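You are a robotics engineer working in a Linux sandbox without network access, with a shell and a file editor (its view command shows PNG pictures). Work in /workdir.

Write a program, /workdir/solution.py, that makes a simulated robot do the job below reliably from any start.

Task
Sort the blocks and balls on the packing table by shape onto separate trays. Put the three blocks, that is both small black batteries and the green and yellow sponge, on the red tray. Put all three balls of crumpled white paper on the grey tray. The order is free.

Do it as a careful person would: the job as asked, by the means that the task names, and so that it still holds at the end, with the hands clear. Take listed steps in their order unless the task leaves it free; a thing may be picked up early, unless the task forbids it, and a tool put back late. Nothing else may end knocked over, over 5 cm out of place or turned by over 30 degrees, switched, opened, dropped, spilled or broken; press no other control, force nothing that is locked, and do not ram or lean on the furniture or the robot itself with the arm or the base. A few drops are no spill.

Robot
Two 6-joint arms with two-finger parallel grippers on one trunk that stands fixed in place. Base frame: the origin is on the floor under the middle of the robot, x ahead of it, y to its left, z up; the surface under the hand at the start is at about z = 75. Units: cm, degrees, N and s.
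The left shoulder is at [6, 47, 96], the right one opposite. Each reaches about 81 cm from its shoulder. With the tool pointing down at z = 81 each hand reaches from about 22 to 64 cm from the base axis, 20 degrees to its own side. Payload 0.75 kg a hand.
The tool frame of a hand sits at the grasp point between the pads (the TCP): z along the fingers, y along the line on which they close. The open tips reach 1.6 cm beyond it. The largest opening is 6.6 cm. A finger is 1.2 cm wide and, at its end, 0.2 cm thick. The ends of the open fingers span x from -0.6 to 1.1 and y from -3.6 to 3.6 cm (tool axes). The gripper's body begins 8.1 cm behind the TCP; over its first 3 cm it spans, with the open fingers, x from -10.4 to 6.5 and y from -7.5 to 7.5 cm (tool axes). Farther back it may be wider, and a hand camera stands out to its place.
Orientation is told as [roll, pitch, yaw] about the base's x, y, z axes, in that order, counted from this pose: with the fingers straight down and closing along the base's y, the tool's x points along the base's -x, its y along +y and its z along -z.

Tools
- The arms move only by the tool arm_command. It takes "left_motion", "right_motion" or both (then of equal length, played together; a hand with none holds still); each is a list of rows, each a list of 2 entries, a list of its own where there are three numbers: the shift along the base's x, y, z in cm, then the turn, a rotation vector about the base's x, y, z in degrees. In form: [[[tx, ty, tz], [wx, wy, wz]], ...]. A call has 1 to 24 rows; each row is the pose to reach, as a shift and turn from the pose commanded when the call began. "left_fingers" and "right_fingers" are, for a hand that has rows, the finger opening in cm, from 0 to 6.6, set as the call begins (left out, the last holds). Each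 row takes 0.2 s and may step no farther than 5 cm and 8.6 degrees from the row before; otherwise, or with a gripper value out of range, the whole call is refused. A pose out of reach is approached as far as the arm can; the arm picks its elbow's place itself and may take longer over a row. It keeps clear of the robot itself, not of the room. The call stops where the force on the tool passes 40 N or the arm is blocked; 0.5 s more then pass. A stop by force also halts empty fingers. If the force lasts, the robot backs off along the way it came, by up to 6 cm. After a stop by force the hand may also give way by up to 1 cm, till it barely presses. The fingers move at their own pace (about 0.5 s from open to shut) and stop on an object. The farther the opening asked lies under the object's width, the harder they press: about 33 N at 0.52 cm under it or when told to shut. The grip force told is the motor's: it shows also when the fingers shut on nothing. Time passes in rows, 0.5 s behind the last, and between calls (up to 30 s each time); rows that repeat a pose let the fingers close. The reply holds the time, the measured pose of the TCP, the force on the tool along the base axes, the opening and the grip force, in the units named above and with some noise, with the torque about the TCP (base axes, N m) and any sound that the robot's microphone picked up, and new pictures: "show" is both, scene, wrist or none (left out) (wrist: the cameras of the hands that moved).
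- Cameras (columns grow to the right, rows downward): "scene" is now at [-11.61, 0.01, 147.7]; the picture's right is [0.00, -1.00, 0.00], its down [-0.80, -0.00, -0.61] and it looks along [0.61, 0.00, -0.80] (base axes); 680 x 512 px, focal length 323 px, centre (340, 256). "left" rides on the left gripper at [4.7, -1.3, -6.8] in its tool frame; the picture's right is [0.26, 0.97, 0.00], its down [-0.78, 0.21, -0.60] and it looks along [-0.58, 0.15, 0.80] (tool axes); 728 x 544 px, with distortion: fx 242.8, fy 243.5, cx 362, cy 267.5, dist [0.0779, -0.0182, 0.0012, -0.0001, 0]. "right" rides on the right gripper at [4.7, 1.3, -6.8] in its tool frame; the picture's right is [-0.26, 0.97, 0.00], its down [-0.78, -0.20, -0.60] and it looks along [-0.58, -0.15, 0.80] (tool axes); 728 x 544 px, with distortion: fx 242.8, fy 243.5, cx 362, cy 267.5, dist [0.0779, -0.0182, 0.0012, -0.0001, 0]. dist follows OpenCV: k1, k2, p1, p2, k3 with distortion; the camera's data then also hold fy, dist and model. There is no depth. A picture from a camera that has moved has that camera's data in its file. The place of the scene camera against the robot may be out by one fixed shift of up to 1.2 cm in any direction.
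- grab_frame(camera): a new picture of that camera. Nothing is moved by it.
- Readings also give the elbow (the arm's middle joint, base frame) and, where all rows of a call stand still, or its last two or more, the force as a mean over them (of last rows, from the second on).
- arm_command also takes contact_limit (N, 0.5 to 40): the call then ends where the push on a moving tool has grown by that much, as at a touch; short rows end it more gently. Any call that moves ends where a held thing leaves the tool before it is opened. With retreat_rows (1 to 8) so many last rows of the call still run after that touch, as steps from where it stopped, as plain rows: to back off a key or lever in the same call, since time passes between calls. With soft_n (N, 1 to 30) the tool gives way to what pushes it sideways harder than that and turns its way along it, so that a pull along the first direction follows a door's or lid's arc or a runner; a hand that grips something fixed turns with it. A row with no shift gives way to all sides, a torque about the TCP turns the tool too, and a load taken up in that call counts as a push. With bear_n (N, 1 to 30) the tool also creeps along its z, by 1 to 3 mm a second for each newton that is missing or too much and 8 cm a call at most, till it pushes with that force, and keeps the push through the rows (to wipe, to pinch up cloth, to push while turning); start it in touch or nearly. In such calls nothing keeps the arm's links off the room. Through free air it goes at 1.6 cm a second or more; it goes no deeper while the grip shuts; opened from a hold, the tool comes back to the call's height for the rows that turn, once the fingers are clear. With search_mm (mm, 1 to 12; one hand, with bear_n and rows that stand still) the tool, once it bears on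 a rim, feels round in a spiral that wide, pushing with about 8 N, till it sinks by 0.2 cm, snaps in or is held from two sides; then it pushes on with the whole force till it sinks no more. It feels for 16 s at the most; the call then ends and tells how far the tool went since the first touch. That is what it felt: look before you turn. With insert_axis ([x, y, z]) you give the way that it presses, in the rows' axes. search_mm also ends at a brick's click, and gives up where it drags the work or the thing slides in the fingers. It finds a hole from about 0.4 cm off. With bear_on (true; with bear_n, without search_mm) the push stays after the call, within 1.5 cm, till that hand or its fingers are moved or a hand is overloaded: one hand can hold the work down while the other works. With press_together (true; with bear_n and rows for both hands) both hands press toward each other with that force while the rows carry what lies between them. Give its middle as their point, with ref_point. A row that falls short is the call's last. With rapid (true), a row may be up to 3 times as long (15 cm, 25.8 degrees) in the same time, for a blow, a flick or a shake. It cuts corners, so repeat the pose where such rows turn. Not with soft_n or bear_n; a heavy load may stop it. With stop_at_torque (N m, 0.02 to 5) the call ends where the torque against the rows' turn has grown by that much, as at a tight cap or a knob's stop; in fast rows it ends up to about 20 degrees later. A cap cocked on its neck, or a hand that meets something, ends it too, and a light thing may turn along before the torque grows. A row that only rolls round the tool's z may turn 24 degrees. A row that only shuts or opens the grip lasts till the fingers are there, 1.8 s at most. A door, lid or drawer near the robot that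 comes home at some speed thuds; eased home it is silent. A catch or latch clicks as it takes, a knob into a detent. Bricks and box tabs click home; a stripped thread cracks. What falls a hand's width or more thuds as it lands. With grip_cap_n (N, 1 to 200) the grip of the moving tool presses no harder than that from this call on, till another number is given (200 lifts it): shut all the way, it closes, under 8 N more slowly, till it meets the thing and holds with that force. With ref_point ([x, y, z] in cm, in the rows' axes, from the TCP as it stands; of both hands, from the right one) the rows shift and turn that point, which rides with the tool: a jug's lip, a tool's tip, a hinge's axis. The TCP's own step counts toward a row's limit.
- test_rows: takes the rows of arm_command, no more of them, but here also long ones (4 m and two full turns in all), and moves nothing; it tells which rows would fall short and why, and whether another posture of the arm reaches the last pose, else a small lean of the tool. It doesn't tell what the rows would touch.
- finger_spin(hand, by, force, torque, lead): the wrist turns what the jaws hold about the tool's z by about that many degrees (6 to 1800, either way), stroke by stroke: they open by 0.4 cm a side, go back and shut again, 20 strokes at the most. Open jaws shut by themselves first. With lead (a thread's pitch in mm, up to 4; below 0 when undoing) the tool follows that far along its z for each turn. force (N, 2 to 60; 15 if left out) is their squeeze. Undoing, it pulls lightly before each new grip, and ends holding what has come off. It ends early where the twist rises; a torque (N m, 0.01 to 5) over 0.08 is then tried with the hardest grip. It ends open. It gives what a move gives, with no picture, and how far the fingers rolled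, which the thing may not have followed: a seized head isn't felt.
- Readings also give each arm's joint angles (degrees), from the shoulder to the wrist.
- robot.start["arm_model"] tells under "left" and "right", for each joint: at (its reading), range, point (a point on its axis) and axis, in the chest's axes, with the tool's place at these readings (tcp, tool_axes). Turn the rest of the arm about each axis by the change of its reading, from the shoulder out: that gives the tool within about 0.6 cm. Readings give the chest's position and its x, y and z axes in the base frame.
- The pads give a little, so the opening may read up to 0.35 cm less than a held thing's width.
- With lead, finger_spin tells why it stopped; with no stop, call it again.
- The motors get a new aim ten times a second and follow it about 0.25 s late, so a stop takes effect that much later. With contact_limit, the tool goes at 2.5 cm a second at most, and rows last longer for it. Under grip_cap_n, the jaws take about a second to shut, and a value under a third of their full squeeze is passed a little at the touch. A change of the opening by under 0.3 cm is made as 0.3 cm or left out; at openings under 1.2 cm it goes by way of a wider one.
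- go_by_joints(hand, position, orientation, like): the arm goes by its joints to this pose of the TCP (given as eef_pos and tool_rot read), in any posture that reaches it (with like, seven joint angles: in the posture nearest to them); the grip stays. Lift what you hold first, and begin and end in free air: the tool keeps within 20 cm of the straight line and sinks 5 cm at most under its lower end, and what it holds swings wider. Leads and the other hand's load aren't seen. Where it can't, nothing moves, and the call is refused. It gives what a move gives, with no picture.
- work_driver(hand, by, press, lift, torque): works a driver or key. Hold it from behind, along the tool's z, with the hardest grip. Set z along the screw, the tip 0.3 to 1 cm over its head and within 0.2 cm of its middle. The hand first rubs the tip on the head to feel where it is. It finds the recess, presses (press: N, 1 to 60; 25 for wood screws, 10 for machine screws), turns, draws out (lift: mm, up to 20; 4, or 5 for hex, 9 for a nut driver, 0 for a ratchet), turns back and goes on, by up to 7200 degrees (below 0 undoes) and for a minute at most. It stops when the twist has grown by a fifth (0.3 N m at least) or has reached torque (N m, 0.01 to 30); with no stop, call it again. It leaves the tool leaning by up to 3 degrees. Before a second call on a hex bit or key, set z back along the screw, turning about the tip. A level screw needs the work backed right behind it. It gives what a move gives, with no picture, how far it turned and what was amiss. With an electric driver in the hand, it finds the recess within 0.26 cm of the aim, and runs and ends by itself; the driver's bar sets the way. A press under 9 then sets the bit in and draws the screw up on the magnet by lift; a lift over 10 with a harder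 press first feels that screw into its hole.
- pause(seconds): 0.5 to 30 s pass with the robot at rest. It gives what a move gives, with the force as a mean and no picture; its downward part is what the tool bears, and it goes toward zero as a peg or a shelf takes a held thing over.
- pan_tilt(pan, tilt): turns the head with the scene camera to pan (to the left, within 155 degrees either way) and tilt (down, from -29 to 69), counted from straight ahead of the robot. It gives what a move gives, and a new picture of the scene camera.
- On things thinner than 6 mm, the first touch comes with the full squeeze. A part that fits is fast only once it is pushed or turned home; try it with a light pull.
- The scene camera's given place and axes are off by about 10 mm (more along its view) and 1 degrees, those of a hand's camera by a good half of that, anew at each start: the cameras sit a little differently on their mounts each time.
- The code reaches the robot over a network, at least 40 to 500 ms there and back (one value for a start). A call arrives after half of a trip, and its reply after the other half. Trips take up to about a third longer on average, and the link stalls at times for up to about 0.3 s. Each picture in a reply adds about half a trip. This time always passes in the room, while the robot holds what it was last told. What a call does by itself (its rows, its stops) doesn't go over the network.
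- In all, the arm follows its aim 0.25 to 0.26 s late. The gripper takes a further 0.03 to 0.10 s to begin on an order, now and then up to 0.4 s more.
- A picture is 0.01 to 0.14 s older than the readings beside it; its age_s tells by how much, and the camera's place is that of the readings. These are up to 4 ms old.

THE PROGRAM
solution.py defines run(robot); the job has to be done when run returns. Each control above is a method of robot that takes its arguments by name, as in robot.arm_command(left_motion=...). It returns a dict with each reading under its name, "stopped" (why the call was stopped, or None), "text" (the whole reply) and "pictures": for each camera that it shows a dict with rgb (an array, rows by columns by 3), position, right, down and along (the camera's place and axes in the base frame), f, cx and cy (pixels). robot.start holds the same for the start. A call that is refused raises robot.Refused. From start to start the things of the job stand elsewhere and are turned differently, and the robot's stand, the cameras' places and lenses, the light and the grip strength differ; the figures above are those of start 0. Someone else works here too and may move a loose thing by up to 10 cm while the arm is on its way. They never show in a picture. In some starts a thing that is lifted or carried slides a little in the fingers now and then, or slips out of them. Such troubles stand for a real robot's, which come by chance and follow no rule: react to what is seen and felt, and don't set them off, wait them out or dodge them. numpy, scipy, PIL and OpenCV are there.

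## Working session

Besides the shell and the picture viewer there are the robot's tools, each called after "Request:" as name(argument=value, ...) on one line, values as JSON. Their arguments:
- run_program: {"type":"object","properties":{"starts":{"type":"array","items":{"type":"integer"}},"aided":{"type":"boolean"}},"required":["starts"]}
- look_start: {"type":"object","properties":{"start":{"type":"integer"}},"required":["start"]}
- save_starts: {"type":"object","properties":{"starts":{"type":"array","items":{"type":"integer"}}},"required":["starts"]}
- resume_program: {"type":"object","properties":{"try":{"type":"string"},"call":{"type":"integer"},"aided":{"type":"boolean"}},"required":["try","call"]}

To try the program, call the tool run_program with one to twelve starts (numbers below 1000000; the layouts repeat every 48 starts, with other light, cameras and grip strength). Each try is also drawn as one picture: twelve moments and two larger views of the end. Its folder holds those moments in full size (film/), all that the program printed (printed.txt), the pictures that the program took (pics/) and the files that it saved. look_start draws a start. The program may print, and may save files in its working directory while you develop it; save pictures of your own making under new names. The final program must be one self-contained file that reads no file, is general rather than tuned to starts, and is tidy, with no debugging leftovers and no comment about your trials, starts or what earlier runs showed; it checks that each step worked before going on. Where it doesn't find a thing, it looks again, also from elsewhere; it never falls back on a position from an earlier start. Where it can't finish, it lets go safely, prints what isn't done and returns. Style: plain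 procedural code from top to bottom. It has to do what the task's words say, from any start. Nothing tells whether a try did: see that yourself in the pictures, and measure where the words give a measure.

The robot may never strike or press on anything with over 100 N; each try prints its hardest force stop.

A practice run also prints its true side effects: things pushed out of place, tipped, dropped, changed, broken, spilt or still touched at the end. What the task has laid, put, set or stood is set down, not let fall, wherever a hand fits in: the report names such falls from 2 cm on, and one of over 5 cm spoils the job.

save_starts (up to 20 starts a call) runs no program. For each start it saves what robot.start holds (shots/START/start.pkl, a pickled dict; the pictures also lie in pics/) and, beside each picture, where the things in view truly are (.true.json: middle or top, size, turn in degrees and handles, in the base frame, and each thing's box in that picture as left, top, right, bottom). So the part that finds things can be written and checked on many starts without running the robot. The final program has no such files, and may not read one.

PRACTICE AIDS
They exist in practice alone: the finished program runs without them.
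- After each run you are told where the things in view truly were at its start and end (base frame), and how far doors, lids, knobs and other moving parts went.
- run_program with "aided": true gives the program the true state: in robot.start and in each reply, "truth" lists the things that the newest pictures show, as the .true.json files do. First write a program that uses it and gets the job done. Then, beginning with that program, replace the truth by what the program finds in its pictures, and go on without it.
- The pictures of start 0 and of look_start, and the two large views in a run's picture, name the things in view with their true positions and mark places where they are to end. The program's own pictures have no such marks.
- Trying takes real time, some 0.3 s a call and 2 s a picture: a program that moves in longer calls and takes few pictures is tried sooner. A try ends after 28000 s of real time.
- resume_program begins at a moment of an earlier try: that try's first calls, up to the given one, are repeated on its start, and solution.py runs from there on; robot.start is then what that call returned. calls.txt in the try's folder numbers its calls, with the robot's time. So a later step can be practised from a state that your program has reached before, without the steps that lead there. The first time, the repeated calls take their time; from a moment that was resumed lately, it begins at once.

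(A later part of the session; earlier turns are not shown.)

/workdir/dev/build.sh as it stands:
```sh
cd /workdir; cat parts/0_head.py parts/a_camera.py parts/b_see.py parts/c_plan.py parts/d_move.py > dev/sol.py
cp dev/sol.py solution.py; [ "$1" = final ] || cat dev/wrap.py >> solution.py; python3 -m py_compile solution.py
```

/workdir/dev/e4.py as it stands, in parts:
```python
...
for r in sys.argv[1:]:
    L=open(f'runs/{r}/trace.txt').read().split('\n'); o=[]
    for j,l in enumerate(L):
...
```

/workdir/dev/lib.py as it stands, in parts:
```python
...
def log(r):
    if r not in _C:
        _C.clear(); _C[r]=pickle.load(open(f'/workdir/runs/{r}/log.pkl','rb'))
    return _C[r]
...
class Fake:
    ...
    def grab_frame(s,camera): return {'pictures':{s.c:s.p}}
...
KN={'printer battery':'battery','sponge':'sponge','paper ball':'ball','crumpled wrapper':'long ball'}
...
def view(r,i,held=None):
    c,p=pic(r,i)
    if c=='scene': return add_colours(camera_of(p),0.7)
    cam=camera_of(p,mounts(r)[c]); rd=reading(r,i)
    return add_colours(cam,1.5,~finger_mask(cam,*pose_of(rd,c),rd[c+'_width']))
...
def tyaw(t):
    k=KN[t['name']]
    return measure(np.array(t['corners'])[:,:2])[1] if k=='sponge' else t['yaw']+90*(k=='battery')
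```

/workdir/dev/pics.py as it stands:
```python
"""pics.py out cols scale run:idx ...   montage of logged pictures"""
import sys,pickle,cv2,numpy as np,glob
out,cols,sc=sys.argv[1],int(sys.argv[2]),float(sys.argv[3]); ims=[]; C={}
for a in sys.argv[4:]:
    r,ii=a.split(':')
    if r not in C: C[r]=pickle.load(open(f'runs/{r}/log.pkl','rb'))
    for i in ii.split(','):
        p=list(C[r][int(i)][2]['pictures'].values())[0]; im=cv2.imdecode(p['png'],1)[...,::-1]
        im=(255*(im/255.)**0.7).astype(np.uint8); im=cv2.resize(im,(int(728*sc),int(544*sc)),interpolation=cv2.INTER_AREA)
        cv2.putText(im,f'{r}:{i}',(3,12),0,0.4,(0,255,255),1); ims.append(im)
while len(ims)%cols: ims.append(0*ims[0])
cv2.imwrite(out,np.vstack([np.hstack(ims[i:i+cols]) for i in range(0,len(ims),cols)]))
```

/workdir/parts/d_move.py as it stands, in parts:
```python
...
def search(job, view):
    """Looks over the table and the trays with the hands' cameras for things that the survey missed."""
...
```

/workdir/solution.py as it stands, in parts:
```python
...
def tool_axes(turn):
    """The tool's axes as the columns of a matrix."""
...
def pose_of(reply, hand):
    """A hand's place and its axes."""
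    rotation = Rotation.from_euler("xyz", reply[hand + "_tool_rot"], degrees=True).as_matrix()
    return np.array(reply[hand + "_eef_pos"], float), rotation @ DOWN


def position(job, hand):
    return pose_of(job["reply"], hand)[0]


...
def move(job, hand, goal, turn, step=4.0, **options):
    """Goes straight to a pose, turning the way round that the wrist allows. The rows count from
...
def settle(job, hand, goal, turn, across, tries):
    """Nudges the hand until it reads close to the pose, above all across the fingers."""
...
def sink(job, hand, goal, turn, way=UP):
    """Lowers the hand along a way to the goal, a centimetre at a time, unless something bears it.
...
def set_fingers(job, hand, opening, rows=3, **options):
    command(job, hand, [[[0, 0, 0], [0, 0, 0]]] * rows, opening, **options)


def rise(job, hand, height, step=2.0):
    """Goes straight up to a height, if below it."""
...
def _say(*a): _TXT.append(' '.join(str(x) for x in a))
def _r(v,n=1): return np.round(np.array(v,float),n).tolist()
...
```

Request:
run_program(starts=[2,4,5,6], aided=true)

```text
start 2: the program ran to its end; ended at 384 s after 209 calls; force stops 0; side effects: sponge tipped; picture: runs/014_start2/film.png
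truly, at the start (base frame, cm): printer battery middle [25.5, -15.3, 76.5], turned -175.0 degrees; red tray top [60.0, -5.0, 75.3], turned -90.0 degrees; printer battery middle [32.6, 9.0, 76.5], turned -63.0 degrees; sponge middle [26.5, -31.1, 76.6]; crumpled wrapper middle [30.5, 19.3, 77.0], turned -99.0 degrees; grey tray top [58.0, 16.5, 75.4], turned -90.0 degrees; paper ball middle [25.2, -2.9, 77.2], turned -121.0 degrees; paper ball middle [37.0, 29.1, 77.2], turned -17.0 degrees; green pass sticker middle [50.0, 30.1, 75.1], turned -90.0 degrees; green pass sticker middle [55.0, 30.5, 75.1], turned -80.0 degrees; sticker sheet middle [55.0, 30.5, 75.0], turned -86.0 degrees; parcel scale tare button middle [48.8, 44.0, 76.9], slid to -0.0 (shut 0.0, open 0.2); grey tray middle [58.0, 16.5, 76.5], turned -90.0 degrees; green pass sticker middle [60.0, 30.8, 75.1], turned -70.0 degrees; mailer box left flap middle [60.7, -20.4, 80.8], turned to 180.1 degrees (shut 0.0, open 180.0); red tray middle [60.0, -5.0, 77.5], turned -90.0 degrees
truly, at the end (base frame, cm): printer battery middle [48.8, -9.5, 76.9], turned -176.0 degrees; printer battery middle [48.7, -0.3, 76.9], turned -54.0 degrees; sponge middle [57.1, -5.4, 78.7]; crumpled wrapper middle [62.3, 21.1, 77.4], turned -26.0 degrees; grey tray top [58.0, 16.5, 75.4], turned -90.0 degrees; paper ball middle [52.2, 20.8, 77.7], turned -124.0 degrees; paper ball middle [54.1, 13.4, 77.7], turned -59.0 degrees; mailer box right flap middle [61.7, -47.4, 82.6], turned to 152.0 degrees (shut 0.0, open 180.0); parcel scale middle [59.5, 51.5, 75.9], turned -90.0 degrees; green pass sticker middle [50.0, 30.1, 75.1], turned -90.0 degrees; long wrapped lamp middle [61.8, -41.2, 77.4], turned -88.0 degrees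; long wrapped lamp middle [61.1, -36.5, 77.4], turned -88.0 degrees; green pass sticker middle [55.0, 30.5, 75.1], turned -80.0 degrees; sticker sheet middle [55.0, 30.5, 75.0], turned -86.0 degrees; short wrapped lamp middle [59.3, -32.3, 77.4], turned -88.0 degrees; blue bin middle [64.9, -68.2, 81.5], turned -96.0 degrees
truly, parts that move: parcel scale tare button slides from 0 (shut) to 2 (open) mm: -0 at the start, -0 to -0 on the way, -0 at the end; mailer box left flap turns from 0 (shut) to 180 (open) degrees: 180.1 at the start, 180.1 to 180.1 on the way, 180.1 at the end; mailer box right flap turns from 0 (shut) to 180 (open) degrees: 152 at the start, 152 to 152 on the way, 152 at the end; mailer box lid turns from 0 (shut) to 180 (open) degrees: 180.4 at the start, 180.4 to 180.4 on the way, 180.4 at the end
Done: the blocks are on the red tray, the balls on the grey tray.

start 4: the program ran to its end; ended at 332 s after 204 calls; force stops 0; side effects: sponge tipped; picture: runs/014_start4/film.png
truly, at the start (base frame, cm): printer battery middle [33.8, -16.2, 76.5], turned 10.0 degrees; red tray top [65.0, 0.0, 75.3], turned -90.0 degrees; printer battery middle [40.9, 8.3, 76.5], turned -11.0 degrees; sponge middle [39.7, -31.2, 76.6]; crumpled wrapper middle [46.5, 24.8, 77.0], turned -94.0 degrees; grey tray top [63.0, 21.5, 75.4], turned -90.0 degrees; paper ball middle [28.8, 3.3, 77.2], turned -174.0 degrees; paper ball middle [43.5, 46.2, 77.2], turned -78.0 degrees; mailer box left flap middle [65.7, -15.4, 80.8], turned to 180.1 degrees (shut 0.0, open 180.0); green pass sticker middle [55.0, 35.1, 75.1], turned -90.0 degrees; red tray middle [65.0, 0.0, 77.5], turned -90.0 degrees; grey tray middle [63.0, 21.5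, 76.5], turned -90.0 degrees; green pass sticker middle [60.0, 35.5, 75.1], turned -80.0 degrees; sticker sheet middle [60.0, 35.5, 75.0], turned -86.0 degrees; long wrapped lamp middle [65.6, -22.3, 77.4], turned -89.0 degrees; short wrapped lamp middle [64.3, -27.3, 77.4], turned -88.0 degrees
truly, at the end (base frame, cm): printer battery middle [62.0, 6.3, 76.9], turned 59.0 degrees; red tray top [64.5, 1.7, 75.3], turned -90.0 degrees; printer battery middle [53.6, 5.6, 76.9], turned 38.0 degrees; sponge middle [56.6, -2.5, 78.7]; crumpled wrapper middle [57.1, 19.3, 77.4], turned -164.0 degrees; grey tray top [62.6, 22.7, 75.4], turned -90.0 degrees; paper ball middle [55.5, 27.1, 77.7], turned -179.0 degrees; paper ball middle [64.8, 26.2, 77.7], turned -129.0 degrees; green pass sticker middle [55.0, 35.1, 75.1], turned -90.0 degrees; mailer box right flap middle [66.7, -42.4, 82.6], turned to 152.0 degrees (shut 0.0, open 180.0); parcel scale middle [64.5, 56.5, 75.9], turned -90.0 degrees; green pass sticker middle [60.0, 35.5, 75.1], turned -80.0 degrees; sticker sheet middle [60.0, 35.5, 75.0], turned -86.0 degrees
truly, parts that move: mailer box left flap turns from 0 (shut) to 180 (open) degrees: 180.1 at the start, 180.1 to 180.1 on the way, 180.1 at the end; mailer box right flap turns from 0 (shut) to 180 (open) degrees: 152 at the start, 152 to 152 on the way, 152 at the end; parcel scale tare button slides from 0 (shut) to 2 (open) mm: -0 at the start, -0 to -0 on the way, -0 at the end
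Done: the blocks are on the red tray, the balls on the grey tray.

start 5: the program ran to its end; ended at 547 s after 355 calls; force stops 0; side effects: sponge tipped; picture: runs/014_start5/film.png
truly, at the start (base frame, cm): printer battery middle [28.1, -17.7, 76.5], turned 13.0 degrees; red tray top [64.3, -6.7, 75.3], turned -93.0 degrees; printer battery middle [27.6, 5.6, 76.5], turned -34.0 degrees; sponge middle [35.9, -31.1, 76.6]; crumpled wrapper middle [23.9, 20.0, 77.0], turned -66.0 degrees; grey tray top [58.0, 16.5, 75.4], turned -90.0 degrees; paper ball middle [38.4, -4.0, 77.2], turned -89.0 degrees; paper ball middle [40.3, 25.8, 77.2], turned 162.0 degrees; mailer box left flap middle [60.7, -20.4, 80.8], turned to 180.1 degrees (shut 0.0, open 180.0); green pass sticker middle [50.0, 30.1, 75.1], turned -90.0 degrees; grey tray middle [58.0, 16.5, 76.5], turned -90.0 degrees; green pass sticker middle [55.0, 30.5, 75.1], turned -80.0 degrees; sticker sheet middle [55.0, 30.5, 75.0], turned -86.0 degrees; red tray middle [64.3, -6.7, 77.5], turned -93.0 degrees; long wrapped lamp middle [60.6, -27.3, 77.4], turned -89.0 degrees; short wrapped lamp middle [59.3, -32.3, 77.4], turned -88.0 degrees
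truly, at the end (base frame, cm): printer battery middle [52.8, -1.6, 76.9], turned -47.0 degrees; red tray top [63.5, -7.0, 75.3], turned -91.0 degrees; printer battery middle [52.0, -11.1, 76.9], turned -91.0 degrees; sponge middle [34.0, -34.9, 78.3]; crumpled wrapper middle [54.8, 20.9, 77.4], turned -15.0 degrees; grey tray top [58.0, 16.5, 75.4], turned -90.0 degrees; paper ball middle [63.7, 20.0, 77.7], turned -60.0 degrees; paper ball middle [52.2, 12.4, 77.7], turned 121.0 degrees; mailer box right flap middle [61.7, -47.4, 82.6], turned to 152.0 degrees (shut 0.0, open 180.0); parcel scale middle [59.5, 51.5, 75.9], turned -90.0 degrees; green pass sticker middle [50.0, 30.1, 75.1], turned -90.0 degrees; long wrapped lamp middle [61.8, -41.2, 77.4], turned -88.0 degrees; long wrapped lamp middle [61.1, -36.5, 77.4], turned -88.0 degrees; short wrapped lamp middle [59.3, -32.3, 77.4], turned -88.0 degrees; blue bin middle [64.9, -68.2, 81.5], turned -96.0 degrees; green pass sticker middle [55.0, 30.5, 75.1], turned -80.0 degrees
truly, parts that move: mailer box left flap turns from 0 (shut) to 180 (open) degrees: 180.1 at the start, 180.1 to 180.1 on the way, 180.1 at the end; mailer box right flap turns from 0 (shut) to 180 (open) degrees: 152 at the start, 152 to 152 on the way, 152 at the end; parcel scale tare button slides from 0 (shut) to 2 (open) mm: -0 at the start, -0 to -0 on the way, -0 at the end; mailer box lid turns from 0 (shut) to 180 (open) degrees: 180.4 at the start, 180.4 to 180.4 on the way, 180.4 at the end
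Not done: the red tray lacks 1 of its 3 things

start 6: the program ran to its end; ended at 359 s after 205 calls; force stops 0; side effects: sponge tipped; picture: runs/014_start6/film.png
truly, at the start (base frame, cm): printer battery middle [29.8, -8.2, 76.5], turned -108.0 degrees; red tray top [64.6, -13.0, 75.3], turned -93.0 degrees; printer battery middle [28.7, 6.7, 76.5], turned -41.0 degrees; sponge middle [26.9, -39.9, 76.6]; crumpled wrapper middle [22.6, 18.0, 77.0], turned 24.0 degrees; grey tray top [53.0, 11.5, 75.4], turned -90.0 degrees; paper ball middle [42.0, -9.1, 77.2], turned 169.0 degrees; paper ball middle [34.8, 30.3, 77.2], turned 121.0 degrees; green pass sticker middle [45.0, 25.1, 75.1], turned -90.0 degrees; green pass sticker middle [50.0, 25.5, 75.1], turned -80.0 degrees; sticker sheet middle [50.0, 25.5, 75.0], turned -86.0 degrees; green pass sticker middle [55.0, 25.8, 75.1], turned -70.0 degrees; grey tray middle [53.0, 11.5, 76.5], turned -90.0 degrees; parcel scale tare button middle [43.8, 39.0, 76.9], slid to -0.0 (shut 0.0, open 0.2); marker pen middle [66.0, 27.0, 75.9], turned -70.0 degrees; mailer box left flap middle [55.7, -25.4, 80.8], turned to 180.1 degrees (shut 0.0, open 180.0)
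truly, at the end (base frame, cm): printer battery middle [52.1, -16.6, 76.9], turned 1.0 degrees; red tray top [63.5, -13.5, 75.3], turned -92.0 degrees; printer battery middle [53.2, -6.5, 76.9], turned -59.0 degrees; sponge middle [60.2, -14.6, 78.7]; crumpled wrapper middle [54.8, 15.5, 77.4], turned 144.0 degrees; grey tray top [51.7, 10.6, 75.3], turned -90.0 degrees; paper ball middle [47.3, 8.0, 77.6], turned 175.0 degrees; paper ball middle [45.2, 15.0, 77.6], turned 140.0 degrees; mailer box right flap middle [56.7, -52.7, 82.6], turned to 152.2 degrees (shut 0.0, open 180.0); parcel scale middle [54.5, 46.5, 75.9], turned -90.0 degrees; long wrapped lamp middle [56.8, -46.3, 77.4], turned -88.0 degrees; long wrapped lamp middle [56.1, -41.6, 77.4], turned -88.0 degrees; short wrapped lamp middle [54.3, -37.4, 77.4], turned -88.0 degrees; mailer box middle [55.9, -39.5, 78.0], turned -88.0 degrees; long wrapped lamp middle [55.6, -32.4, 77.4], turned -89.0 degrees; blue bin middle [59.9, -73.2, 81.5], turned -96.0 degrees
truly, parts that move: parcel scale tare button slides from 0 (shut) to 2 (open) mm: -0 at the start, -0 to -0 on the way, -0 at the end; mailer box left flap turns from 0 (shut) to 180 (open) degrees: 180.1 at the start, 180.1 to 187.1 on the way, 187.1 at the end; mailer box right flap turns from 0 (shut) to 180 (open) degrees: 152 at the start, 152 to 152.2 on the way, 152.2 at the end; mailer box lid turns from 0 (shut) to 180 (open) degrees: 180.4 at the start, 180.4 to 181.1 on the way, 181.1 at the end
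Done: the blocks are on the red tray, the balls on the grey tray.
```

```bash
cd /workdir; cat > dev/tr.sh <<'EOF'
# tr.sh run pattern [n]: trace from the n-th PLAN that matches to the next SURVEY
awk -v p="$2" -v n="${3:-1}" '/^PLAN/{on=($0~p)&&(++c==n)} /^SURVEY/{on=0} on' runs/$1/trace.txt | grep -v grab_frame | sed -E "s/\{'(left|right)_fingers': ([0-9.]+)\}/f\2/; s/, /,/g; s/ +$//" | cut -c1-${4:-190}
EOF
sh dev/tr.sh 014_start2 sponge; python3 - <<'EOF'
exec(open('/workdir/dev/lib.py').read())
for i,(n,k,d) in enumerate(log('014_start2')):
    if n=='grab_frame':
        for t in d.get('truth',[]):
            if t['name']=='sponge': print(i,list(d['pictures']),t['centre'],round(tyaw(t)),end='; ')
EOF
```

```text
PLAN sponge[26.45,-31.28]y-79 s4.0 v1.00 c72/5 right via=None cost 4.4 grip [101.0,20.0,10.0] put [57.5,-7.8] [16.0,26.0,0.0]
  #178 r 16 [1.6,17.7,-12.6] f6.6 -> [33.77,-34.58,92.1] [100.0,21.0,29.0] F [-13.0,-2.0,-2.0] w 6.55 0.0
  #179 r 3 [0.2,0.4,-3.5] f6.6 -> [34.41,-34.03,89.0] [102.0,20.0,27.0] F [5.0,-0.0,6.0] w 6.55 0.0
  #180 r 1 [-0.4,-0.1,-0.4]  -> [33.96,-34.12,88.56] [102.0,20.0,28.0] F [4.0,0.0,5.0] w 6.55 0.0
SIGHT sponge[26.32,-30.68]y-87 s4.0 v1.00 c70/7
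  #182 r 5 [-3.9,1.8,-6.0] f6.6 -> [30.12,-32.42,82.72] [93.0,20.0,28.0] F [4.0,-0.0,4.0] w 6.55 0.1
SIGHT sponge[26.5,-30.72]y-90 s4.0 v1.00 c65/12
HOME_IN [([28.56,-31.25,79.48],[90.0,20.0,28.0]),([26.86,-31.27,79.48],[90.0,20.0,28.0]),([25.77,-31.27,78.81],[90.0,20.0,15.0]),([25.08,-31.28,78.05],[90.0,20.0,10.0])]
  #184 r 3 [-0.4,0.2,-1.0]  -> [29.67,-32.06,81.73] [91.0,20.0,28.0] F [5.0,1.0,6.0] w 6.55 0.0
  #185 r 3 [-0.4,0.3,-1.0]  -> [29.25,-31.77,80.69] [90.0,20.0,28.0] F [6.0,-0.0,5.0] w 6.55 0.0
  #186 r 3 [-0.6,0.4,-1.0]  -> [28.78,-31.46,79.7] [91.0,20.0,28.0] F [6.0,1.0,6.0] w 6.55 0.1
SINK 0.22
  #187 r 4 [-1.9,0.2,-0.2]  -> [26.54,-31.35,78.85] [90.0,20.0,30.0] F [12.0,3.0,-8.0] w 6.55 0.0
  #188 r 1 [0.3,0.1,0.6]  -> [26.72,-31.16,79.36] [91.0,20.0,28.0] F [10.0,2.0,-7.0] w 6.55 0.1
  #189 r 5 [-0.9,-0.1,-0.6]  -> [25.88,-31.34,79.02] [90.0,20.0,15.0] F [12.0,2.0,-6.0] w 6.57 0.4
  #190 r 3 [-0.8,0.1,-1.0]  -> [25.22,-31.2,78.26] [90.0,20.0,10.0] F [11.0,2.0,-4.0] w 6.57 0.1
  #191 r 6 [0.0,0.0,0.0] {'grip_cap_n': 8,'right_fingers': 0.0} -> [25.08,-31.09,78.25] [90.0,20.0,9.0] F [5.0,3.0,0.0] w 4.33 4.9
  #192 r 6 [0.0,0.0,8.5]  -> [24.73,-31.37,86.36] [90.0,20.0,10.0] F [2.0,0.0,-7.0] w 2.52 4.7
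TAKE ([25.08,-31.09,78.25],[90.0,20.0,9.0])
  #193 r 11 [13.8,23.5,-0.4]  -> [38.81,-8.22,86.08] [17.0,26.0,-2.0] F [-6.0,-14.0,1.0] w 2.37 5.3
  #194 r 10 [18.7,0.4,-0.8]  -> [57.32,-7.37,84.76] [16.0,25.0,-0.0] F [-22.0,-19.0,-0.0] w 2.37 5.0
CARRY True
  #195 r 3 [0.2,-0.5,-1.0]  -> [57.73,-7.64,83.92] [17.0,26.0,0.0] F [9.0,8.0,3.0] w 2.37 5.5
  #196 r 3 [-0.2,-0.2,-1.0]  -> [57.5,-7.9,82.87] [17.0,26.0,-0.0] F [10.0,8.0,4.0] w 2.37 5.0
  #197 r 3 [0.0,0.1,-1.0]  -> [57.56,-7.85,82.31] [17.0,26.0,0.0] F [-0.0,0.0,5.0] w 2.37 5.2
  #198 r 3 [-0.0,0.0,-1.0]  -> [57.51,-7.94,81.22] [17.0,26.0,-0.0] F [-9.0,-8.0,4.0] w 2.37 5.5
  #199 r 3 [0.0,0.1,-1.0]  -> [57.63,-7.84,80.61] [17.0,26.0,-0.0] F [-0.0,0.0,6.0] w 2.37 5.0
  #200 r 3 [-0.1,0.0,-1.0]  -> [57.76,-7.93,79.92] [16.0,26.0,0.0] F [-6.0,-6.0,8.0] w 2.37 5.3
  #201 r 3 [-0.2,0.1,-1.0]  -> [57.8,-7.89,79.31] [16.0,27.0,0.0] F [-8.0,-9.0,8.0] w 2.37 5.1
  #202 r 2 [-0.3,0.1,-0.9]  -> [57.71,-8.05,78.75] [16.0,26.0,-0.0] F [-10.0,-13.0,12.0] w 2.37 5.3
  #203 r 1 [-0.2,0.2,-0.3]  -> [57.74,-8.03,78.59] [16.0,26.0,0.0] F [-12.0,-14.0,13.0] w 2.37 4.5
SINK 0.14
  #204 r 3 [0.0,0.0,0.0] f6.6 -> [56.78,-7.17,77.36] [17.0,25.0,0.0] F [2.0,3.0,4.0] w 6.59 0.0
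  #205 r 9 [0.0,0.0,8.6]  -> [56.27,-7.77,82.57] [17.0,22.0,-1.0] F [-4.0,-3.0,-8.0] w 6.59 0.1
SET_DOWN True
  #206 r 3 [0.0,0.0,5.4]  -> [56.49,-7.68,88.06] [17.0,22.0,-1.0] F [-3.0,-4.0,-8.0] w 6.59 0.0
  #207 r 6 [-18.5,-8.0,6.9]  -> [38.77,-15.14,97.23] [37.0,7.0,1.0] F [15.0,13.0,2.0] w 6.59 0.1
  #208 r 10 [-5.8,-36.9,5.8] f6.6 -> [32.63,-51.88,103.54] [1.0,0.0,0.0] F [1.0,1.0,-9.0] w 6.59 0.0
5 ['scene'] [26.5, -31.1, 76.6] -82; 7 ['left'] [26.5, -31.1, 76.6] -82; 9 ['left'] [26.5, -31.1, 76.6] -82; 13 ['right'] [26.5, -31.1, 76.6] -82; 15 ['right'] [26.5, -31.1, 76.6] -82; 18 ['scene'] [26.5, -31.1, 76.6] -82; 21 ['left'] [26.5, -31.1, 76.6] -82; 23 ['left'] [26.5, -31.1, 76.6] -82; 48 ['scene'] [26.5, -31.1, 76.6] -82; 52 ['left'] [26.5, -31.1, 76.6] -82; 54 ['left'] [26.5, -31.1, 76.6] -82; 80 ['scene'] [26.5, -31.1, 76.6] -82; 84 ['left'] [26.5, -31.1, 76.6] -82; 86 ['left'] [26.5, -31.1, 76.6] -82; 109 ['scene'] [26.5, -31.1, 76.6] -82; 113 ['right'] [26.5, -31.1, 76.6] -82; 115 ['right'] [26.5, -31.1, 76.6] -82; 118 ['scene'] [26.5, -31.1, 76.6] -82; 122 ['right'] [26.5, -31.1, 76.6] -82; 124 ['right'] [26.5, -31.1, 76.6] -82; 148 ['scene'] [26.5, -31.1, 76.6] -82; 151 ['right'] [26.5, -31.1, 76.6] -82; 153 ['right'] [26.5, -31.1, 76.6] -82; 177 ['scene'] [26.5, -31.1, 76.6] -82; 181 ['right'] [26.5, -31.1, 76.6] -82; 183 ['right'] [26.5, -31.1, 76.6] -82; 209 ['scene'] [57.1, -5.4, 78.7] 28; 
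```

```bash
cd /workdir; cat > dev/ev.py <<'EOF'
"""per-transfer summary: plan, what moved"""
exec(open('/workdir/dev/lib.py').read())
import re
def state(r,i):
    S={}
    for t in log(r)[i][2].get('truth',[]):
        if t['name'] in KN: S.setdefault(t['name'],[]).append(np.array(t['centre']))
        elif t['name'] in('red tray','grey tray') and 'top' in t: S[t['name']]=[np.array(t['top'])]
    return S
for r in sys.argv[1:]:
    L=open(f'runs/{r}/trace.txt').read().split('\n'); print('==',r); prev=None; o=[]; fz=0
    for j,l in enumerate(L):
        w=l.split(' ')[0]
        if w=='PLAN': o.append(re.sub(r' s[\d.]+ v\S+ c\S+|\.0\b|via=None |cost ','',l[5:]).replace(', ',','))
        elif w in('SINK',): o.append('s'+l.split()[1])
        elif w in('HOME_IN','TAKE','SET_DOWN','CARRY','SIGHT') and l.split()[1] in('None','False'): o.append(w+'!')
        elif w=='SEARCH': o.append('SEARCH')
        elif l.startswith('  #') and re.search(r' w [\d.]+ [-\d.]+ +\S',l): o.append('STOP'+l.split()[0]+re.split(r' w [\d.]+ [-\d.]+ +',l)[1][:60])
        if l.startswith('  #') and 'grip_cap' in l: o.append('w'+l.split(' w ')[1].split()[0]+'>'+L[j+1].split(' w ')[-1].split()[0])
        if w=='SURVEY':
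            i=int(L[j-1].split()[0][1:]); S=state(r,i)
            if prev:
                for n,ps in S.items():
                    for p in ps:
                        if n in prev and min(np.linalg.norm(p-q) for q in prev[n])>0.35: o.append(f"{n.split()[-1 if 'tray' not in n else 0]}>{','.join(f'{v:.1f}' for v in p)}")
            if o: print(i,*o)
            o=[]; prev=S
EOF
python3 dev/ev.py 014_start4 014_start5 014_start6
```

```text
== 014_start4
48 ball[28.58,3.84]y-5 left 0.1 grip [325,0,0] put [55.7,26.4] [-43,0,0] s0.18 w4.06>3.74 s0.31 ball>55.8,25.9,77.7
77 ball[43.35,46.16]y49 left 0.9 grip [379,4,0] put [64.2,25.9] [-29,18,0] s-0.12 w4.3>3.95 s0.11 ball>65.1,25.0,77.7
105 battery[40.18,8.67]y75 left 2.7 grip [255,18,0] put [54.1,5.3] [-46,22,0] s0.25 w3.95>3.95 s0.17 battery>54.4,4.5,76.9
140 long ball[46.06,24.89]y81 left 3.7 grip [81,10,-10] put [57.4,18.1] [16,14,0] s0.05 w3.64>3.64 s0.24 wrapper>57.1,18.4,77.4 grey>62.6,21.7,75.4 ball>55.5,26.1,77.7 ball>64.8,25.3,77.7
174 sponge[39.01,-29.79]y-52 right 8 grip [-52,24,-1] put [53.9,-3.8] [-1,30,0] s0.22 w2.42>2.42 s0.16 sponge>56.9,-4.1,78.7
204 battery[33.4,-15.35]y-78 left 13.5 grip [-78,36,0] put [61.1,6.7] [-30,32,0] s-0.01 w3.95>3.95 s0.9 battery>62.0,6.3,76.9 battery>53.6,5.6,76.9 red>64.5,1.7,75.3 sponge>56.6,-2.5,78.7 wrapper>57.1,19.3,77.4 grey>62.6,22.7,75.4 ball>55.5,27.1,77.7 ball>64.8,26.2,77.7
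== 014_start5
47 ball[40.41,25.45]y23 left 0.2 grip [353,2,0] put [51.8,12.6] [-47,6,0] s-0.03 w3.81>3.6 s0.17 ball>52.2,12.4,77.7
79 ball[37.93,-3.58]y6 left 1.4 grip [306,12,0] put [62.6,19.9] [-32,20,0] s0.05 w4.1>3.89 s0.23 ball>63.7,20.0,77.7
108 battery[27.57,5.9]y53 right 1.6 grip [53,8,0] put [52.3,-10.7] [-4,12,0] s-0.02 w3.96>3.96 s0.52 battery>52.7,-10.5,76.9
138 long ball[23.8,20.19]y-57 left 1.8 grip [-57,-8,-10] put [54.2,20.2] [-17,0,0] s-0.09 w3.76>3.71 s0.16 wrapper>54.8,20.9,77.4
170 battery[27.8,-16.65]y-77 right 4.6 grip [103,22,0] put [53.7,-1.6] [41,28,0] s-0.15 w3.98>3.96 s0.49 battery>52.8,-1.6,76.9 battery>52.0,-11.1,76.9 red>63.5,-7.0,75.3
190 sponge[34.72,-29.39]y-23 right 6.5 grip [-23,26,-1] put [62.3,-8.8] [28,32,0] s0.09 w0.32>TAKE TAKE! sponge>34.0,-34.9,78.3
195 sponge[34.34,-34.23]y-54 right 13.7 grip [-54,22,-1] put [62.3,-8.8] [28,32,0] SIGHT! HOME_IN!
203 ball[31.55,-33.04]y-76 right via=right 1.2 grip [-1,10,0] put [31,3] [120,2,0] SIGHT! HOME_IN!
213 sponge[34.38,-34.2]y-54 right 13.9 grip [126,22,1] put [62.3,-8.8] [28,32,0] HOME_IN!
224 sponge[34.4,-34.18]y-54 right 13.9 grip [126,22,1] put [62.3,-8.8] [28,32,0] HOME_IN!
235 sponge[34.41,-34.18]y-54 right 14 grip [126,22,1] put [62.4,-8.8] [28,32,0] HOME_IN!
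245 sponge[34.41,-34.21]y-54 right 13.8 grip [126,22,1] put [62.3,-8.9] [28,32,0] HOME_IN!
255 sponge[34.41,-34.15]y-55 right 14.1 grip [125,22,1] put [62.3,-8.8] [28,32,0] SIGHT! HOME_IN!
263 ball[31.65,-33.2]y-79 right via=right 2.5 grip [-4,2,10] put [29.5,3] [120,0,0] HOME_IN!
268 sponge[34.42,-34.2]y-55 right 14.3 grip [-55,22,-1] put [62.3,-8.8] [28,32,0] SIGHT! HOME_IN!
274 ball[31.72,-33.12]y-78 right via=right 2.2 grip [-3,-4,-10] put [29.5,3] [120,0,0] HOME_IN!
280 ball[31.55,-33.05]y-79 right via=right 2.1 grip [-4,-2,-10] put [29.5,3] [120,0,0] HOME_IN!
286 ball[31.63,-33.09]y-77 right via=right 2.2 grip [-2,-2,-10] put [29.5,3] [120,0,0] HOME_IN!
292 ball[31.65,-33.1]y-63 right via=right 2.3 grip [-3,-2,-10] put [29.5,3] [120,0,0] HOME_IN!
297 ball[31.68,-33.22]y-80 right via=right 2.5 grip [-5,-4,10] put [29.5,3] [120,0,0] HOME_IN!
303 ball[31.7,-33.05]y-77 right via=right 2.3 grip [-2,-2,-10] put [29.5,3] [120,0,0] HOME_IN!
309 ball[31.73,-33.09]y-78 right via=right 2.5 grip [-3,-4,-10] put [29.5,3] [120,0,0] HOME_IN!
315 ball[31.68,-33.04]y-76 right via=right 2.3 grip [-1,-2,-10] put [29.5,3] [120,0,0] HOME_IN!
320 ball[31.68,-33.21]y-80 right via=right 2.6 grip [-5,-4,10] put [29.5,3] [120,0,0] HOME_IN!
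326 ball[31.66,-32.98]y-81 right via=right 2.3 grip [-6,-2,-10] put [29.5,3] [120,0,0] HOME_IN!
331 ball[31.55,-33.08]y-78 right via=right 2.2 grip [-3,-2,-10] put [29.5,3] [120,0,0] HOME_IN!
337 ball[31.62,-33.07]y-78 right via=right 2.3 grip [-3,-4,-10] put [29.5,3] [120,0,0] HOME_IN!
343 ball[31.78,-33.09]y-77 right via=right 2.3 grip [-2,-4,-10] put [29.5,3] [120,0,0] HOME_IN!
349 ball[31.63,-33.08]y-77 right via=right 2.2 grip [-2,-2,-10] put [29.5,3] [120,0,0] HOME_IN!
355 ball[31.7,-33.04]y-76 right via=right 2.3 grip [-1,-2,-10] put [29.5,3] [120,0,0] HOME_IN!
== 014_start6
46 ball[34.14,31.55]y66 left 0.1 grip [306,0,0] put [46.4,15.7] [-32,0,0] s0.06 w3.63>3.51 s0.17 ball>46.4,15.8,77.7
76 battery[28.84,-7.27]y-21 right 1 grip [-21,4,0] put [53.2,-16.4] [86,4,0] s0.21 w3.96>3.96 s0.28 battery>53.0,-15.9,76.9
105 long ball[21.15,19.32]y11 left 1.2 grip [191,12,0] put [56.2,16] [-32,10,0] s0.24 w3.81>3.74 s0.19 wrapper>55.8,16.2,77.4
137 ball[41.17,-8.27]y-14 left 2.1 grip [301,28,0] put [48.9,8.6] [-47,6,0] s0.07 w3.74>3.63 s-0.59 wrapper>54.8,15.5,77.4 grey>51.7,10.6,75.3 ball>47.3,8.0,77.6 ball>45.2,15.0,77.6
169 battery[27.81,7.7]y46 right 2.3 grip [46,14,0] put [53.7,-6.8] [26,20,0] s-0.02 w4.0>4.0 s0.18 battery>52.6,-16.3,76.9 battery>53.6,-6.1,76.9 red>64.0,-13.2,75.3
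205 sponge[25.77,-39.33]y-78 right 3.4 grip [102,18,10] put [61.2,-15.8] [12,22,0] s0.13 w4.0>3.0 s0.02 battery>52.1,-16.6,76.9 battery>53.2,-6.5,76.9 red>63.5,-13.5,75.3 sponge>60.2,-14.6,78.7
```

```bash
cd /workdir; sh dev/tr.sh 014_start6 "PLAN ball" 2 | sed -n '/^CARRY/,$p' | cut -c1-100; sh dev/tr.sh 014_start5 "PLAN battery" 2 | sed -n '/^CARRY/,$p' | cut -c1-100;  sh dev/tr.sh 014_start4 "PLAN battery" 2 | sed -n '/^TAKE/,$p' | cut -c1-100
```

```text
CARRY True
  #121 l 3 [0.2,0.0,-1.0]  -> [49.0,8.5,85.73] [-47.0,6.0,0.0] F [-21.0,18.0,-1.0] w 3.59 8.6
  #122 l 3 [-0.1,0.1,-1.0]  -> [49.09,8.44,85.22] [-47.0,6.0,-0.0] F [5.0,-5.0,7.0] w 3.59 8.0
  #123 l 3 [-0.2,0.2,-1.0]  -> [48.92,8.69,84.28] [-48.0,6.0,0.0] F [4.0,-4.0,6.0] w 3.59 8.1
  #124 l 3 [0.0,-0.1,-1.0]  -> [49.06,8.62,83.21] [-47.0,6.0,0.0] F [5.0,-4.0,7.0] w 3.59 8.3
  #125 l 3 [-0.1,-0.0,-1.0]  -> [48.92,8.62,82.19] [-47.0,6.0,-0.0] F [4.0,-4.0,6.0] w 3.59 7.8
  #126 l 3 [0.0,-0.0,-1.0]  -> [48.85,8.7,81.17] [-47.0,6.0,-0.0] F [5.0,-4.0,6.0] w 3.59 7.8
  #127 l 3 [0.1,-0.1,-1.0]  -> [48.96,8.67,80.08] [-47.0,6.0,0.0] F [0.0,0.0,6.0] w 3.59 8.3
  #128 l 3 [-0.0,-0.1,-1.0]  -> [48.96,8.54,79.12] [-47.0,6.0,0.0] F [5.0,-4.0,5.0] w 3.59 8.1
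  #129 l 3 [-0.0,0.1,-1.0]  -> [48.94,8.56,78.37] [-48.0,6.0,0.0] F [-9.0,7.0,7.0] w 3.59 8.6
  #130 l 2 [-0.0,0.0,-0.7]  -> [48.83,8.53,78.1] [-48.0,6.0,-0.0] F [-17.0,16.0,10.0] w 3.59 8.2
  #131 l 1 [0.1,0.1,-0.4]  -> [48.94,8.74,77.12] [-47.0,5.0,0.0] F [-17.0,15.0,6.0] w 3.4 7.7
SINK -0.59
  #132 l 3 [0.0,0.0,0.0] f6.6 -> [49.09,8.85,77.16] [-47.0,6.0,0.0] F [-8.0,9.0,7.0] w 6.59 0.1
  #133 l 9 [0.0,0.0,8.8]  -> [48.44,9.13,82.82] [-47.0,3.0,-0.0] F [-2.0,1.0,-9.0] w 6.59 0.1
SET_DOWN True
  #134 l 3 [0.0,0.0,5.2]  -> [48.76,8.83,87.98] [-47.0,3.0,-0.0] F [-2.0,1.0,-9.0] w 6.59 0.0
  #135 l 4 [-10.8,8.0,7.0]  -> [38.46,16.49,97.0] [-42.0,6.0,0.0] F [14.0,-12.0,3.0] w 6.59 0.1
  #136 l 10 [-5.5,35.5,6.0] f6.6 -> [32.98,51.76,103.65] [-0.0,1.0,-0.0] F [1.0,-1.0,-8.0] w 6.59 0.
CARRY True
  #155 r 3 [0.2,-0.2,-1.0]  -> [53.85,-1.53,84.29] [41.0,28.0,0.0] F [-16.0,-15.0,0.0] w 3.94 18.9
  #156 r 3 [-0.1,-0.1,-1.0]  -> [53.85,-1.65,83.59] [40.0,28.0,0.0] F [1.0,1.0,4.0] w 3.94 19.1
  #157 r 3 [-0.1,0.0,-1.0]  -> [53.83,-1.74,82.48] [41.0,28.0,0.0] F [4.0,2.0,4.0] w 3.94 18.6
  #158 r 3 [-0.1,0.1,-1.0]  -> [53.68,-1.79,81.42] [41.0,28.0,-0.0] F [-3.0,-3.0,3.0] w 3.94 19.0
  #159 r 3 [0.1,0.1,-1.0]  -> [53.59,-1.76,80.19] [41.0,27.0,0.0] F [-14.0,-14.0,4.0] w 3.94 18.8
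  #160 r 3 [0.1,0.1,-1.0]  -> [53.67,-1.64,79.22] [41.0,28.0,0.0] F [-16.0,-16.0,4.0] w 3.94 18.9
  #161 r 3 [0.1,-0.0,-1.0]  -> [53.89,-1.42,78.72] [40.0,29.0,0.0] F [1.0,-1.0,6.0] w 3.94 19.1
  #162 r 3 [-0.2,-0.2,-1.0]  -> [53.98,-1.34,78.6] [41.0,29.0,0.0] F [4.0,4.0,9.0] w 3.96 19.6
  #163 r 3 [-0.2,-0.3,-1.0]  -> [53.88,-1.46,78.01] [41.0,29.0,0.0] F [-3.0,-4.0,10.0] w 3.94 19.1
  #164 r 2 [-0.1,-0.2,-0.5]  -> [53.88,-1.45,78.0] [41.0,29.0,0.0] F [-12.0,-11.0,12.0] w 3.94 19.0
SINK 0.49
  #165 r 3 [0.0,0.0,0.0] f5.5 -> [53.92,-1.41,78.03] [41.0,29.0,0.0] F [-1.0,-0.0,-1.0] w 5.46 0.1
  #166 r 8 [0.0,0.0,8.0]  -> [52.97,-2.55,81.02] [41.0,27.0,0.0] F [4.0,4.0,-7.0] w 5.46 0.1
SET_DOWN True
  #167 r 4 [0.0,0.0,7.0]  -> [53.27,-2.31,87.99] [40.0,27.0,0.0] F [1.0,0.0,-7.0] w 5.46 0.0
  #168 r 5 [-15.3,-8.0,7.0]  -> [38.78,-9.91,97.01] [43.0,7.0,0.0] F [13.0,14.0,0.0] w 5.46 0.1
  #169 r 11 [-5.8,-42.1,6.0] f6.6 -> [32.43,-51.61,103.87] [0.0,0.0,0.0] F [1.0,-0.0,-8.0] w 6.54 0.
TAKE ([33.44,-14.16,77.45],[-80.0,34.0,-0.0])
  #186 l 8 [10.4,20.4,3.0]  -> [43.93,6.05,87.84] [-30.0,33.0,2.0] F [13.0,-15.0,-8.0] w 3.95 18.8
  #187 l 9 [17.2,0.7,-2.5]  -> [60.95,6.71,86.9] [-30.0,33.0,-0.0] F [-25.0,19.0,-0.0] w 3.95 17.9
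CARRY True
  #188 l 3 [0.2,0.0,-1.0]  -> [61.12,6.76,85.84] [-30.0,32.0,-0.0] F [-28.0,19.0,-0.0] w 3.95 18.5
  #189 l 3 [-0.0,-0.0,-1.0]  -> [61.31,6.75,85.38] [-30.0,32.0,-0.0] F [2.0,-2.0,5.0] w 3.95 18.0
  #190 l 3 [-0.2,-0.0,-1.0]  -> [61.16,6.79,84.52] [-30.0,32.0,0.0] F [5.0,-3.0,4.0] w 3.95 18.2
  #191 l 3 [-0.1,-0.1,-1.0]  -> [61.1,6.72,83.5] [-30.0,32.0,-0.0] F [5.0,-3.0,5.0] w 3.95 18.5
  #192 l 3 [0.0,-0.0,-1.0]  -> [61.09,6.7,82.54] [-30.0,32.0,-0.0] F [4.0,-3.0,5.0] w 3.95 18.7
  #193 l 3 [0.0,0.0,-1.0]  -> [60.94,6.84,80.99] [-30.0,31.0,-0.0] F [-22.0,17.0,4.0] w 3.95 18.0
  #194 l 3 [0.2,-0.1,-1.0]  -> [61.23,6.61,80.52] [-30.0,32.0,0.0] F [6.0,-4.0,4.0] w 3.95 18.0
  #195 l 3 [-0.1,0.1,-1.0]  -> [61.07,6.69,79.34] [-31.0,32.0,0.0] F [-4.0,4.0,5.0] w 3.95 18.2
  #196 l 3 [0.0,0.0,-1.0]  -> [61.11,6.52,78.84] [-31.0,32.0,0.0] F [-1.0,1.0,7.0] w 3.95 18.5
  #197 l 3 [-0.0,0.2,-1.0]  -> [61.19,6.39,78.71] [-31.0,33.0,0.0] F [-10.0,6.0,11.0] w 3.95 18.3
  #198 l 3 [-0.1,0.3,-1.0]  -> [61.24,6.24,78.55] [-31.0,33.0,0.0] F [-20.0,12.0,14.0] w 3.95 18.8
SINK 0.9
  #199 l 3 [0.0,0.0,0.0] f5.5 -> [61.23,6.24,78.44] [-31.0,33.0,0.0] F [-19.0,11.0,13.0] w 5.39 0.1
  #200 l 8 [0.0,0.0,7.6]  -> [60.34,7.55,80.33] [-30.0,28.0,0.0] F [-1.0,1.0,-10.0] w 5.46 0.0
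SET_DOWN True
  #201 l 4 [0.0,0.0,7.7]  -> [60.75,7.31,87.99] [-30.0,28.0,0.0] F [-2.0,0.0,-9.0] w 5.46 0.1
  #202 l 7 [-22.8,8.0,7.0]  -> [38.81,15.0,97.65] [-36.0,7.0,-0.0] F [13.0,-14.0,1.0] w 5.46 0.1
  #203 l 10 [-5.8,37.0,5.3] f6.6 -> [32.7,51.9,103.69] [-0.0,-0.0,-1.0] F [2.0,-0.0,-9.0] w 6.61 0.1
```

```bash
cd /workdir; cat > dev/x1.py <<'EOF'

def _tilt(job,hand,tag):
    r=job['robot'].grab_frame(camera=hand); t=[t for t in r.get('truth',[]) if t['name']=='sponge']
    tcp,ax=pose_of(job['reply'],hand)
    if t:
        c=np.array(t[0]['corners']); _say('X',tag,'w',job['reply'][hand+'_width'],job['reply'][hand+'_grasp_force'],'tool',_r((np.array(t[0]['centre'])-tcp)@ax,2),'centre',t[0]['centre'],'z',c[:,2].tolist())
def take(job, way, path):
    hand, (tcp, entry) = way["hand"], path[0]
    slant = -tool_axes(entry)[:, 2]
    settle(job, hand, tcp + slant * (position(job, hand)[2] - 0.3 - tcp[2]) / slant[2], entry, 0.25, 4)
    sink(job, hand, tcp, entry, slant); _tilt(job,hand,'down')
    for pose in path[1:]:
        move(job, hand, *pose, 0.6) or settle(job, hand, *pose, 0.3, 2); _tilt(job,hand,'step')
    for w in (6.0,5.6,5.2,4.8):
        set_fingers(job, hand, w); _tilt(job,hand,w)
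    rise(job,hand,82,1.0); _tilt(job,hand,'up')
    raise SystemError
_plan=plan
def plan(view):
    s=[t for t in view['todo'] if t['kind']=='sponge']
    w=_plan({**view,'todo':s,'fixed':view['fixed']+[t for t in view['todo'] if t['kind']!='sponge']})
    return w
EOF
sh dev/build.sh; cat dev/x1.py >> solution.py
```

```text
(no output)
```

Request:
run_program(starts=[4], aided=true)

```text
start 4: the program ran to its end; ended at 68 s after 48 calls; force stops 0; side effects: sponge tipped; picture: runs/015_start4/film.png
truly, at the start (base frame, cm): printer battery middle [33.8, -16.2, 76.5], turned 10.0 degrees; red tray top [65.0, 0.0, 75.3], turned -90.0 degrees; printer battery middle [40.9, 8.3, 76.5], turned -11.0 degrees; sponge middle [39.7, -31.2, 76.6]; crumpled wrapper middle [46.5, 24.8, 77.0], turned -94.0 degrees; grey tray top [63.0, 21.5, 75.4], turned -90.0 degrees; paper ball middle [28.8, 3.3, 77.2], turned -174.0 degrees; paper ball middle [43.5, 46.2, 77.2], turned -78.0 degrees; mailer box left flap middle [65.7, -15.4, 80.8], turned to 180.1 degrees (shut 0.0, open 180.0); green pass sticker middle [55.0, 35.1, 75.1], turned -90.0 degrees; red tray middle [65.0, 0.0, 77.5], turned -90.0 degrees; grey tray middle [63.0, 21.5, 76.5], turned -90.0 degrees; green pass sticker middle [60.0, 35.5, 75.1], turned -80.0 degrees; sticker sheet middle [60.0, 35.5, 75.0], turned -86.0 degrees; long wrapped lamp middle [65.6, -22.3, 77.4], turned -89.0 degrees; short wrapped lamp middle [64.3, -27.3, 77.4], turned -88.0 degrees
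truly, at the end (base frame, cm): printer battery middle [33.8, -16.2, 76.5], turned 10.0 degrees; red tray top [65.0, 0.0, 75.3], turned -90.0 degrees; printer battery middle [40.9, 8.3, 76.5], turned -11.0 degrees; sponge middle [38.4, -32.7, 78.3]; crumpled wrapper middle [46.5, 24.8, 77.0], turned -94.0 degrees; grey tray top [63.0, 21.5, 75.4], turned -90.0 degrees; paper ball middle [28.8, 3.3, 77.2], turned -174.0 degrees; paper ball middle [43.5, 46.2, 77.2], turned -78.0 degrees; short wrapped lamp middle [64.3, -27.3, 77.4], turned -88.0 degrees; mailer box middle [65.9, -29.2, 78.0], turned -88.0 degrees; long wrapped lamp middle [66.1, -31.5, 77.4], turned -88.0 degrees; long wrapped lamp middle [65.6, -22.3, 77.4], turned -89.0 degrees; long wrapped lamp middle [66.8, -36.2, 77.4], turned -88.0 degrees; mailer box right flap middle [66.7, -42.4, 82.6], turned to 152.0 degrees (shut 0.0, open 180.0); mailer box left flap middle [65.7, -15.4, 80.8], turned to 180.1 degrees (shut 0.0, open 180.0); green pass sticker middle [55.0, 35.1, 75.1], turned -90.0 degrees
truly, parts that move: mailer box left flap turns from 0 (shut) to 180 (open) degrees: 180.1 at the start, 180.1 to 180.1 on the way, 180.1 at the end; mailer box right flap turns from 0 (shut) to 180 (open) degrees: 152 at the start, 152 to 152 on the way, 152 at the end; parcel scale tare button slides from 0 (shut) to 2 (open) mm: -0 at the start, -0 to -0 on the way, -0 at the end
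Traceback (most recent call last):
  File "solution.py", line 1092, in run
    try: _run(_Robot(robot))
         ~~~~^^^^^^^^^^^^^^^
  File "solution.py", line 1045, in run
    undone = sort_things(job)
  File "solution.py", line 1037, in sort_things
    transfer(job, view, way)
    ~~~~~~~~^^^^^^^^^^^^^^^^
  File "solution.py", line 1001, in transfer
    gripped = path and take(job, way, path)
                       ~~~~^^^^^^^^^^^^^^^^
  File "solution.py", line 1111, in take
    raise SystemError
SystemError
```

```bash
cd /workdir; R=$(ls runs | tail -1); grep -E '^(X|PLAN|SIGHT|HOME)' runs/$R/trace.txt | cut -c1-220; I=$(grep -B1 '^X' runs/$R/trace.txt | grep grab_frame | awk '{print substr($1,2)}' | paste -sd,); python3 dev/pics.py /tmp/a.png 3 0.6 $R:$I
```

```text
PLAN sponge[39.05, -29.68]y-53 s4.0 v0.99 c66/5 right via=None cost 6.6 grip [-53.0, 26.0, -1.0] put [56.1, -1.7] [30.0, 32.0, 0.0]
SIGHT sponge[39.23, -30.48]y-47 s4.0 v1.00 c71/5
SIGHT sponge[39.05, -29.92]y-44 s4.0 v0.99 c58/8
HOME_IN [([39.96, -27.96, 79.42], [-44.0, 26.0, -28.0]), ([38.79, -29.18, 79.42], [-44.0, 26.0, -28.0]), ([38.04, -29.96, 78.74], [-44.0, 26.0, -15.0]), ([37.38, -30.65, 77.5], [-44.0, 26.0, -1.0])]
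X down w 6.61 0.0 tool [-0.23, -0.89, 4.22] centre [39.7, -31.2, 76.6] z [76.7, 75.3, 76.7, 77.9]
X step w 6.61 0.1 tool [-0.81, -0.01, 3.77] centre [39.5, -31.9, 76.6] z [75.3, 77.9, 75.3, 77.9]
X step w 6.61 0.0 tool [-1.04, 0.22, 3.08] centre [39.4, -31.9, 76.7] z [75.5, 75.4, 77.8, 77.9]
X step w 6.61 0.1 tool [-2.23, -0.69, 0.33] centre [38.5, -32.6, 78.3] z [80.2, 80.0, 76.5, 76.4]
X 6.0 w 5.98 0.0 tool [-2.27, -0.89, 0.36] centre [38.4, -32.8, 78.3] z [76.3, 76.4, 80.2, 80.1]
X 5.6 w 5.6 0.1 tool [-2.22, -0.88, 0.37] centre [38.4, -32.8, 78.3] z [76.3, 76.4, 80.2, 80.1]
X 5.2 w 5.21 0.0 tool [-2.28, -0.83, 0.38] centre [38.4, -32.8, 78.3] z [76.3, 76.4, 80.2, 80.1]
X 4.8 w 4.79 0.0 tool [-2.22, -0.69, 0.4] centre [38.5, -32.7, 78.3] z [80.3, 80.1, 76.4, 76.3]
X up w 4.79 0.1 tool [-0.54, -0.43, 3.92] centre [38.4, -32.7, 78.3] z [76.3, 76.4, 80.2, 80.1]
```

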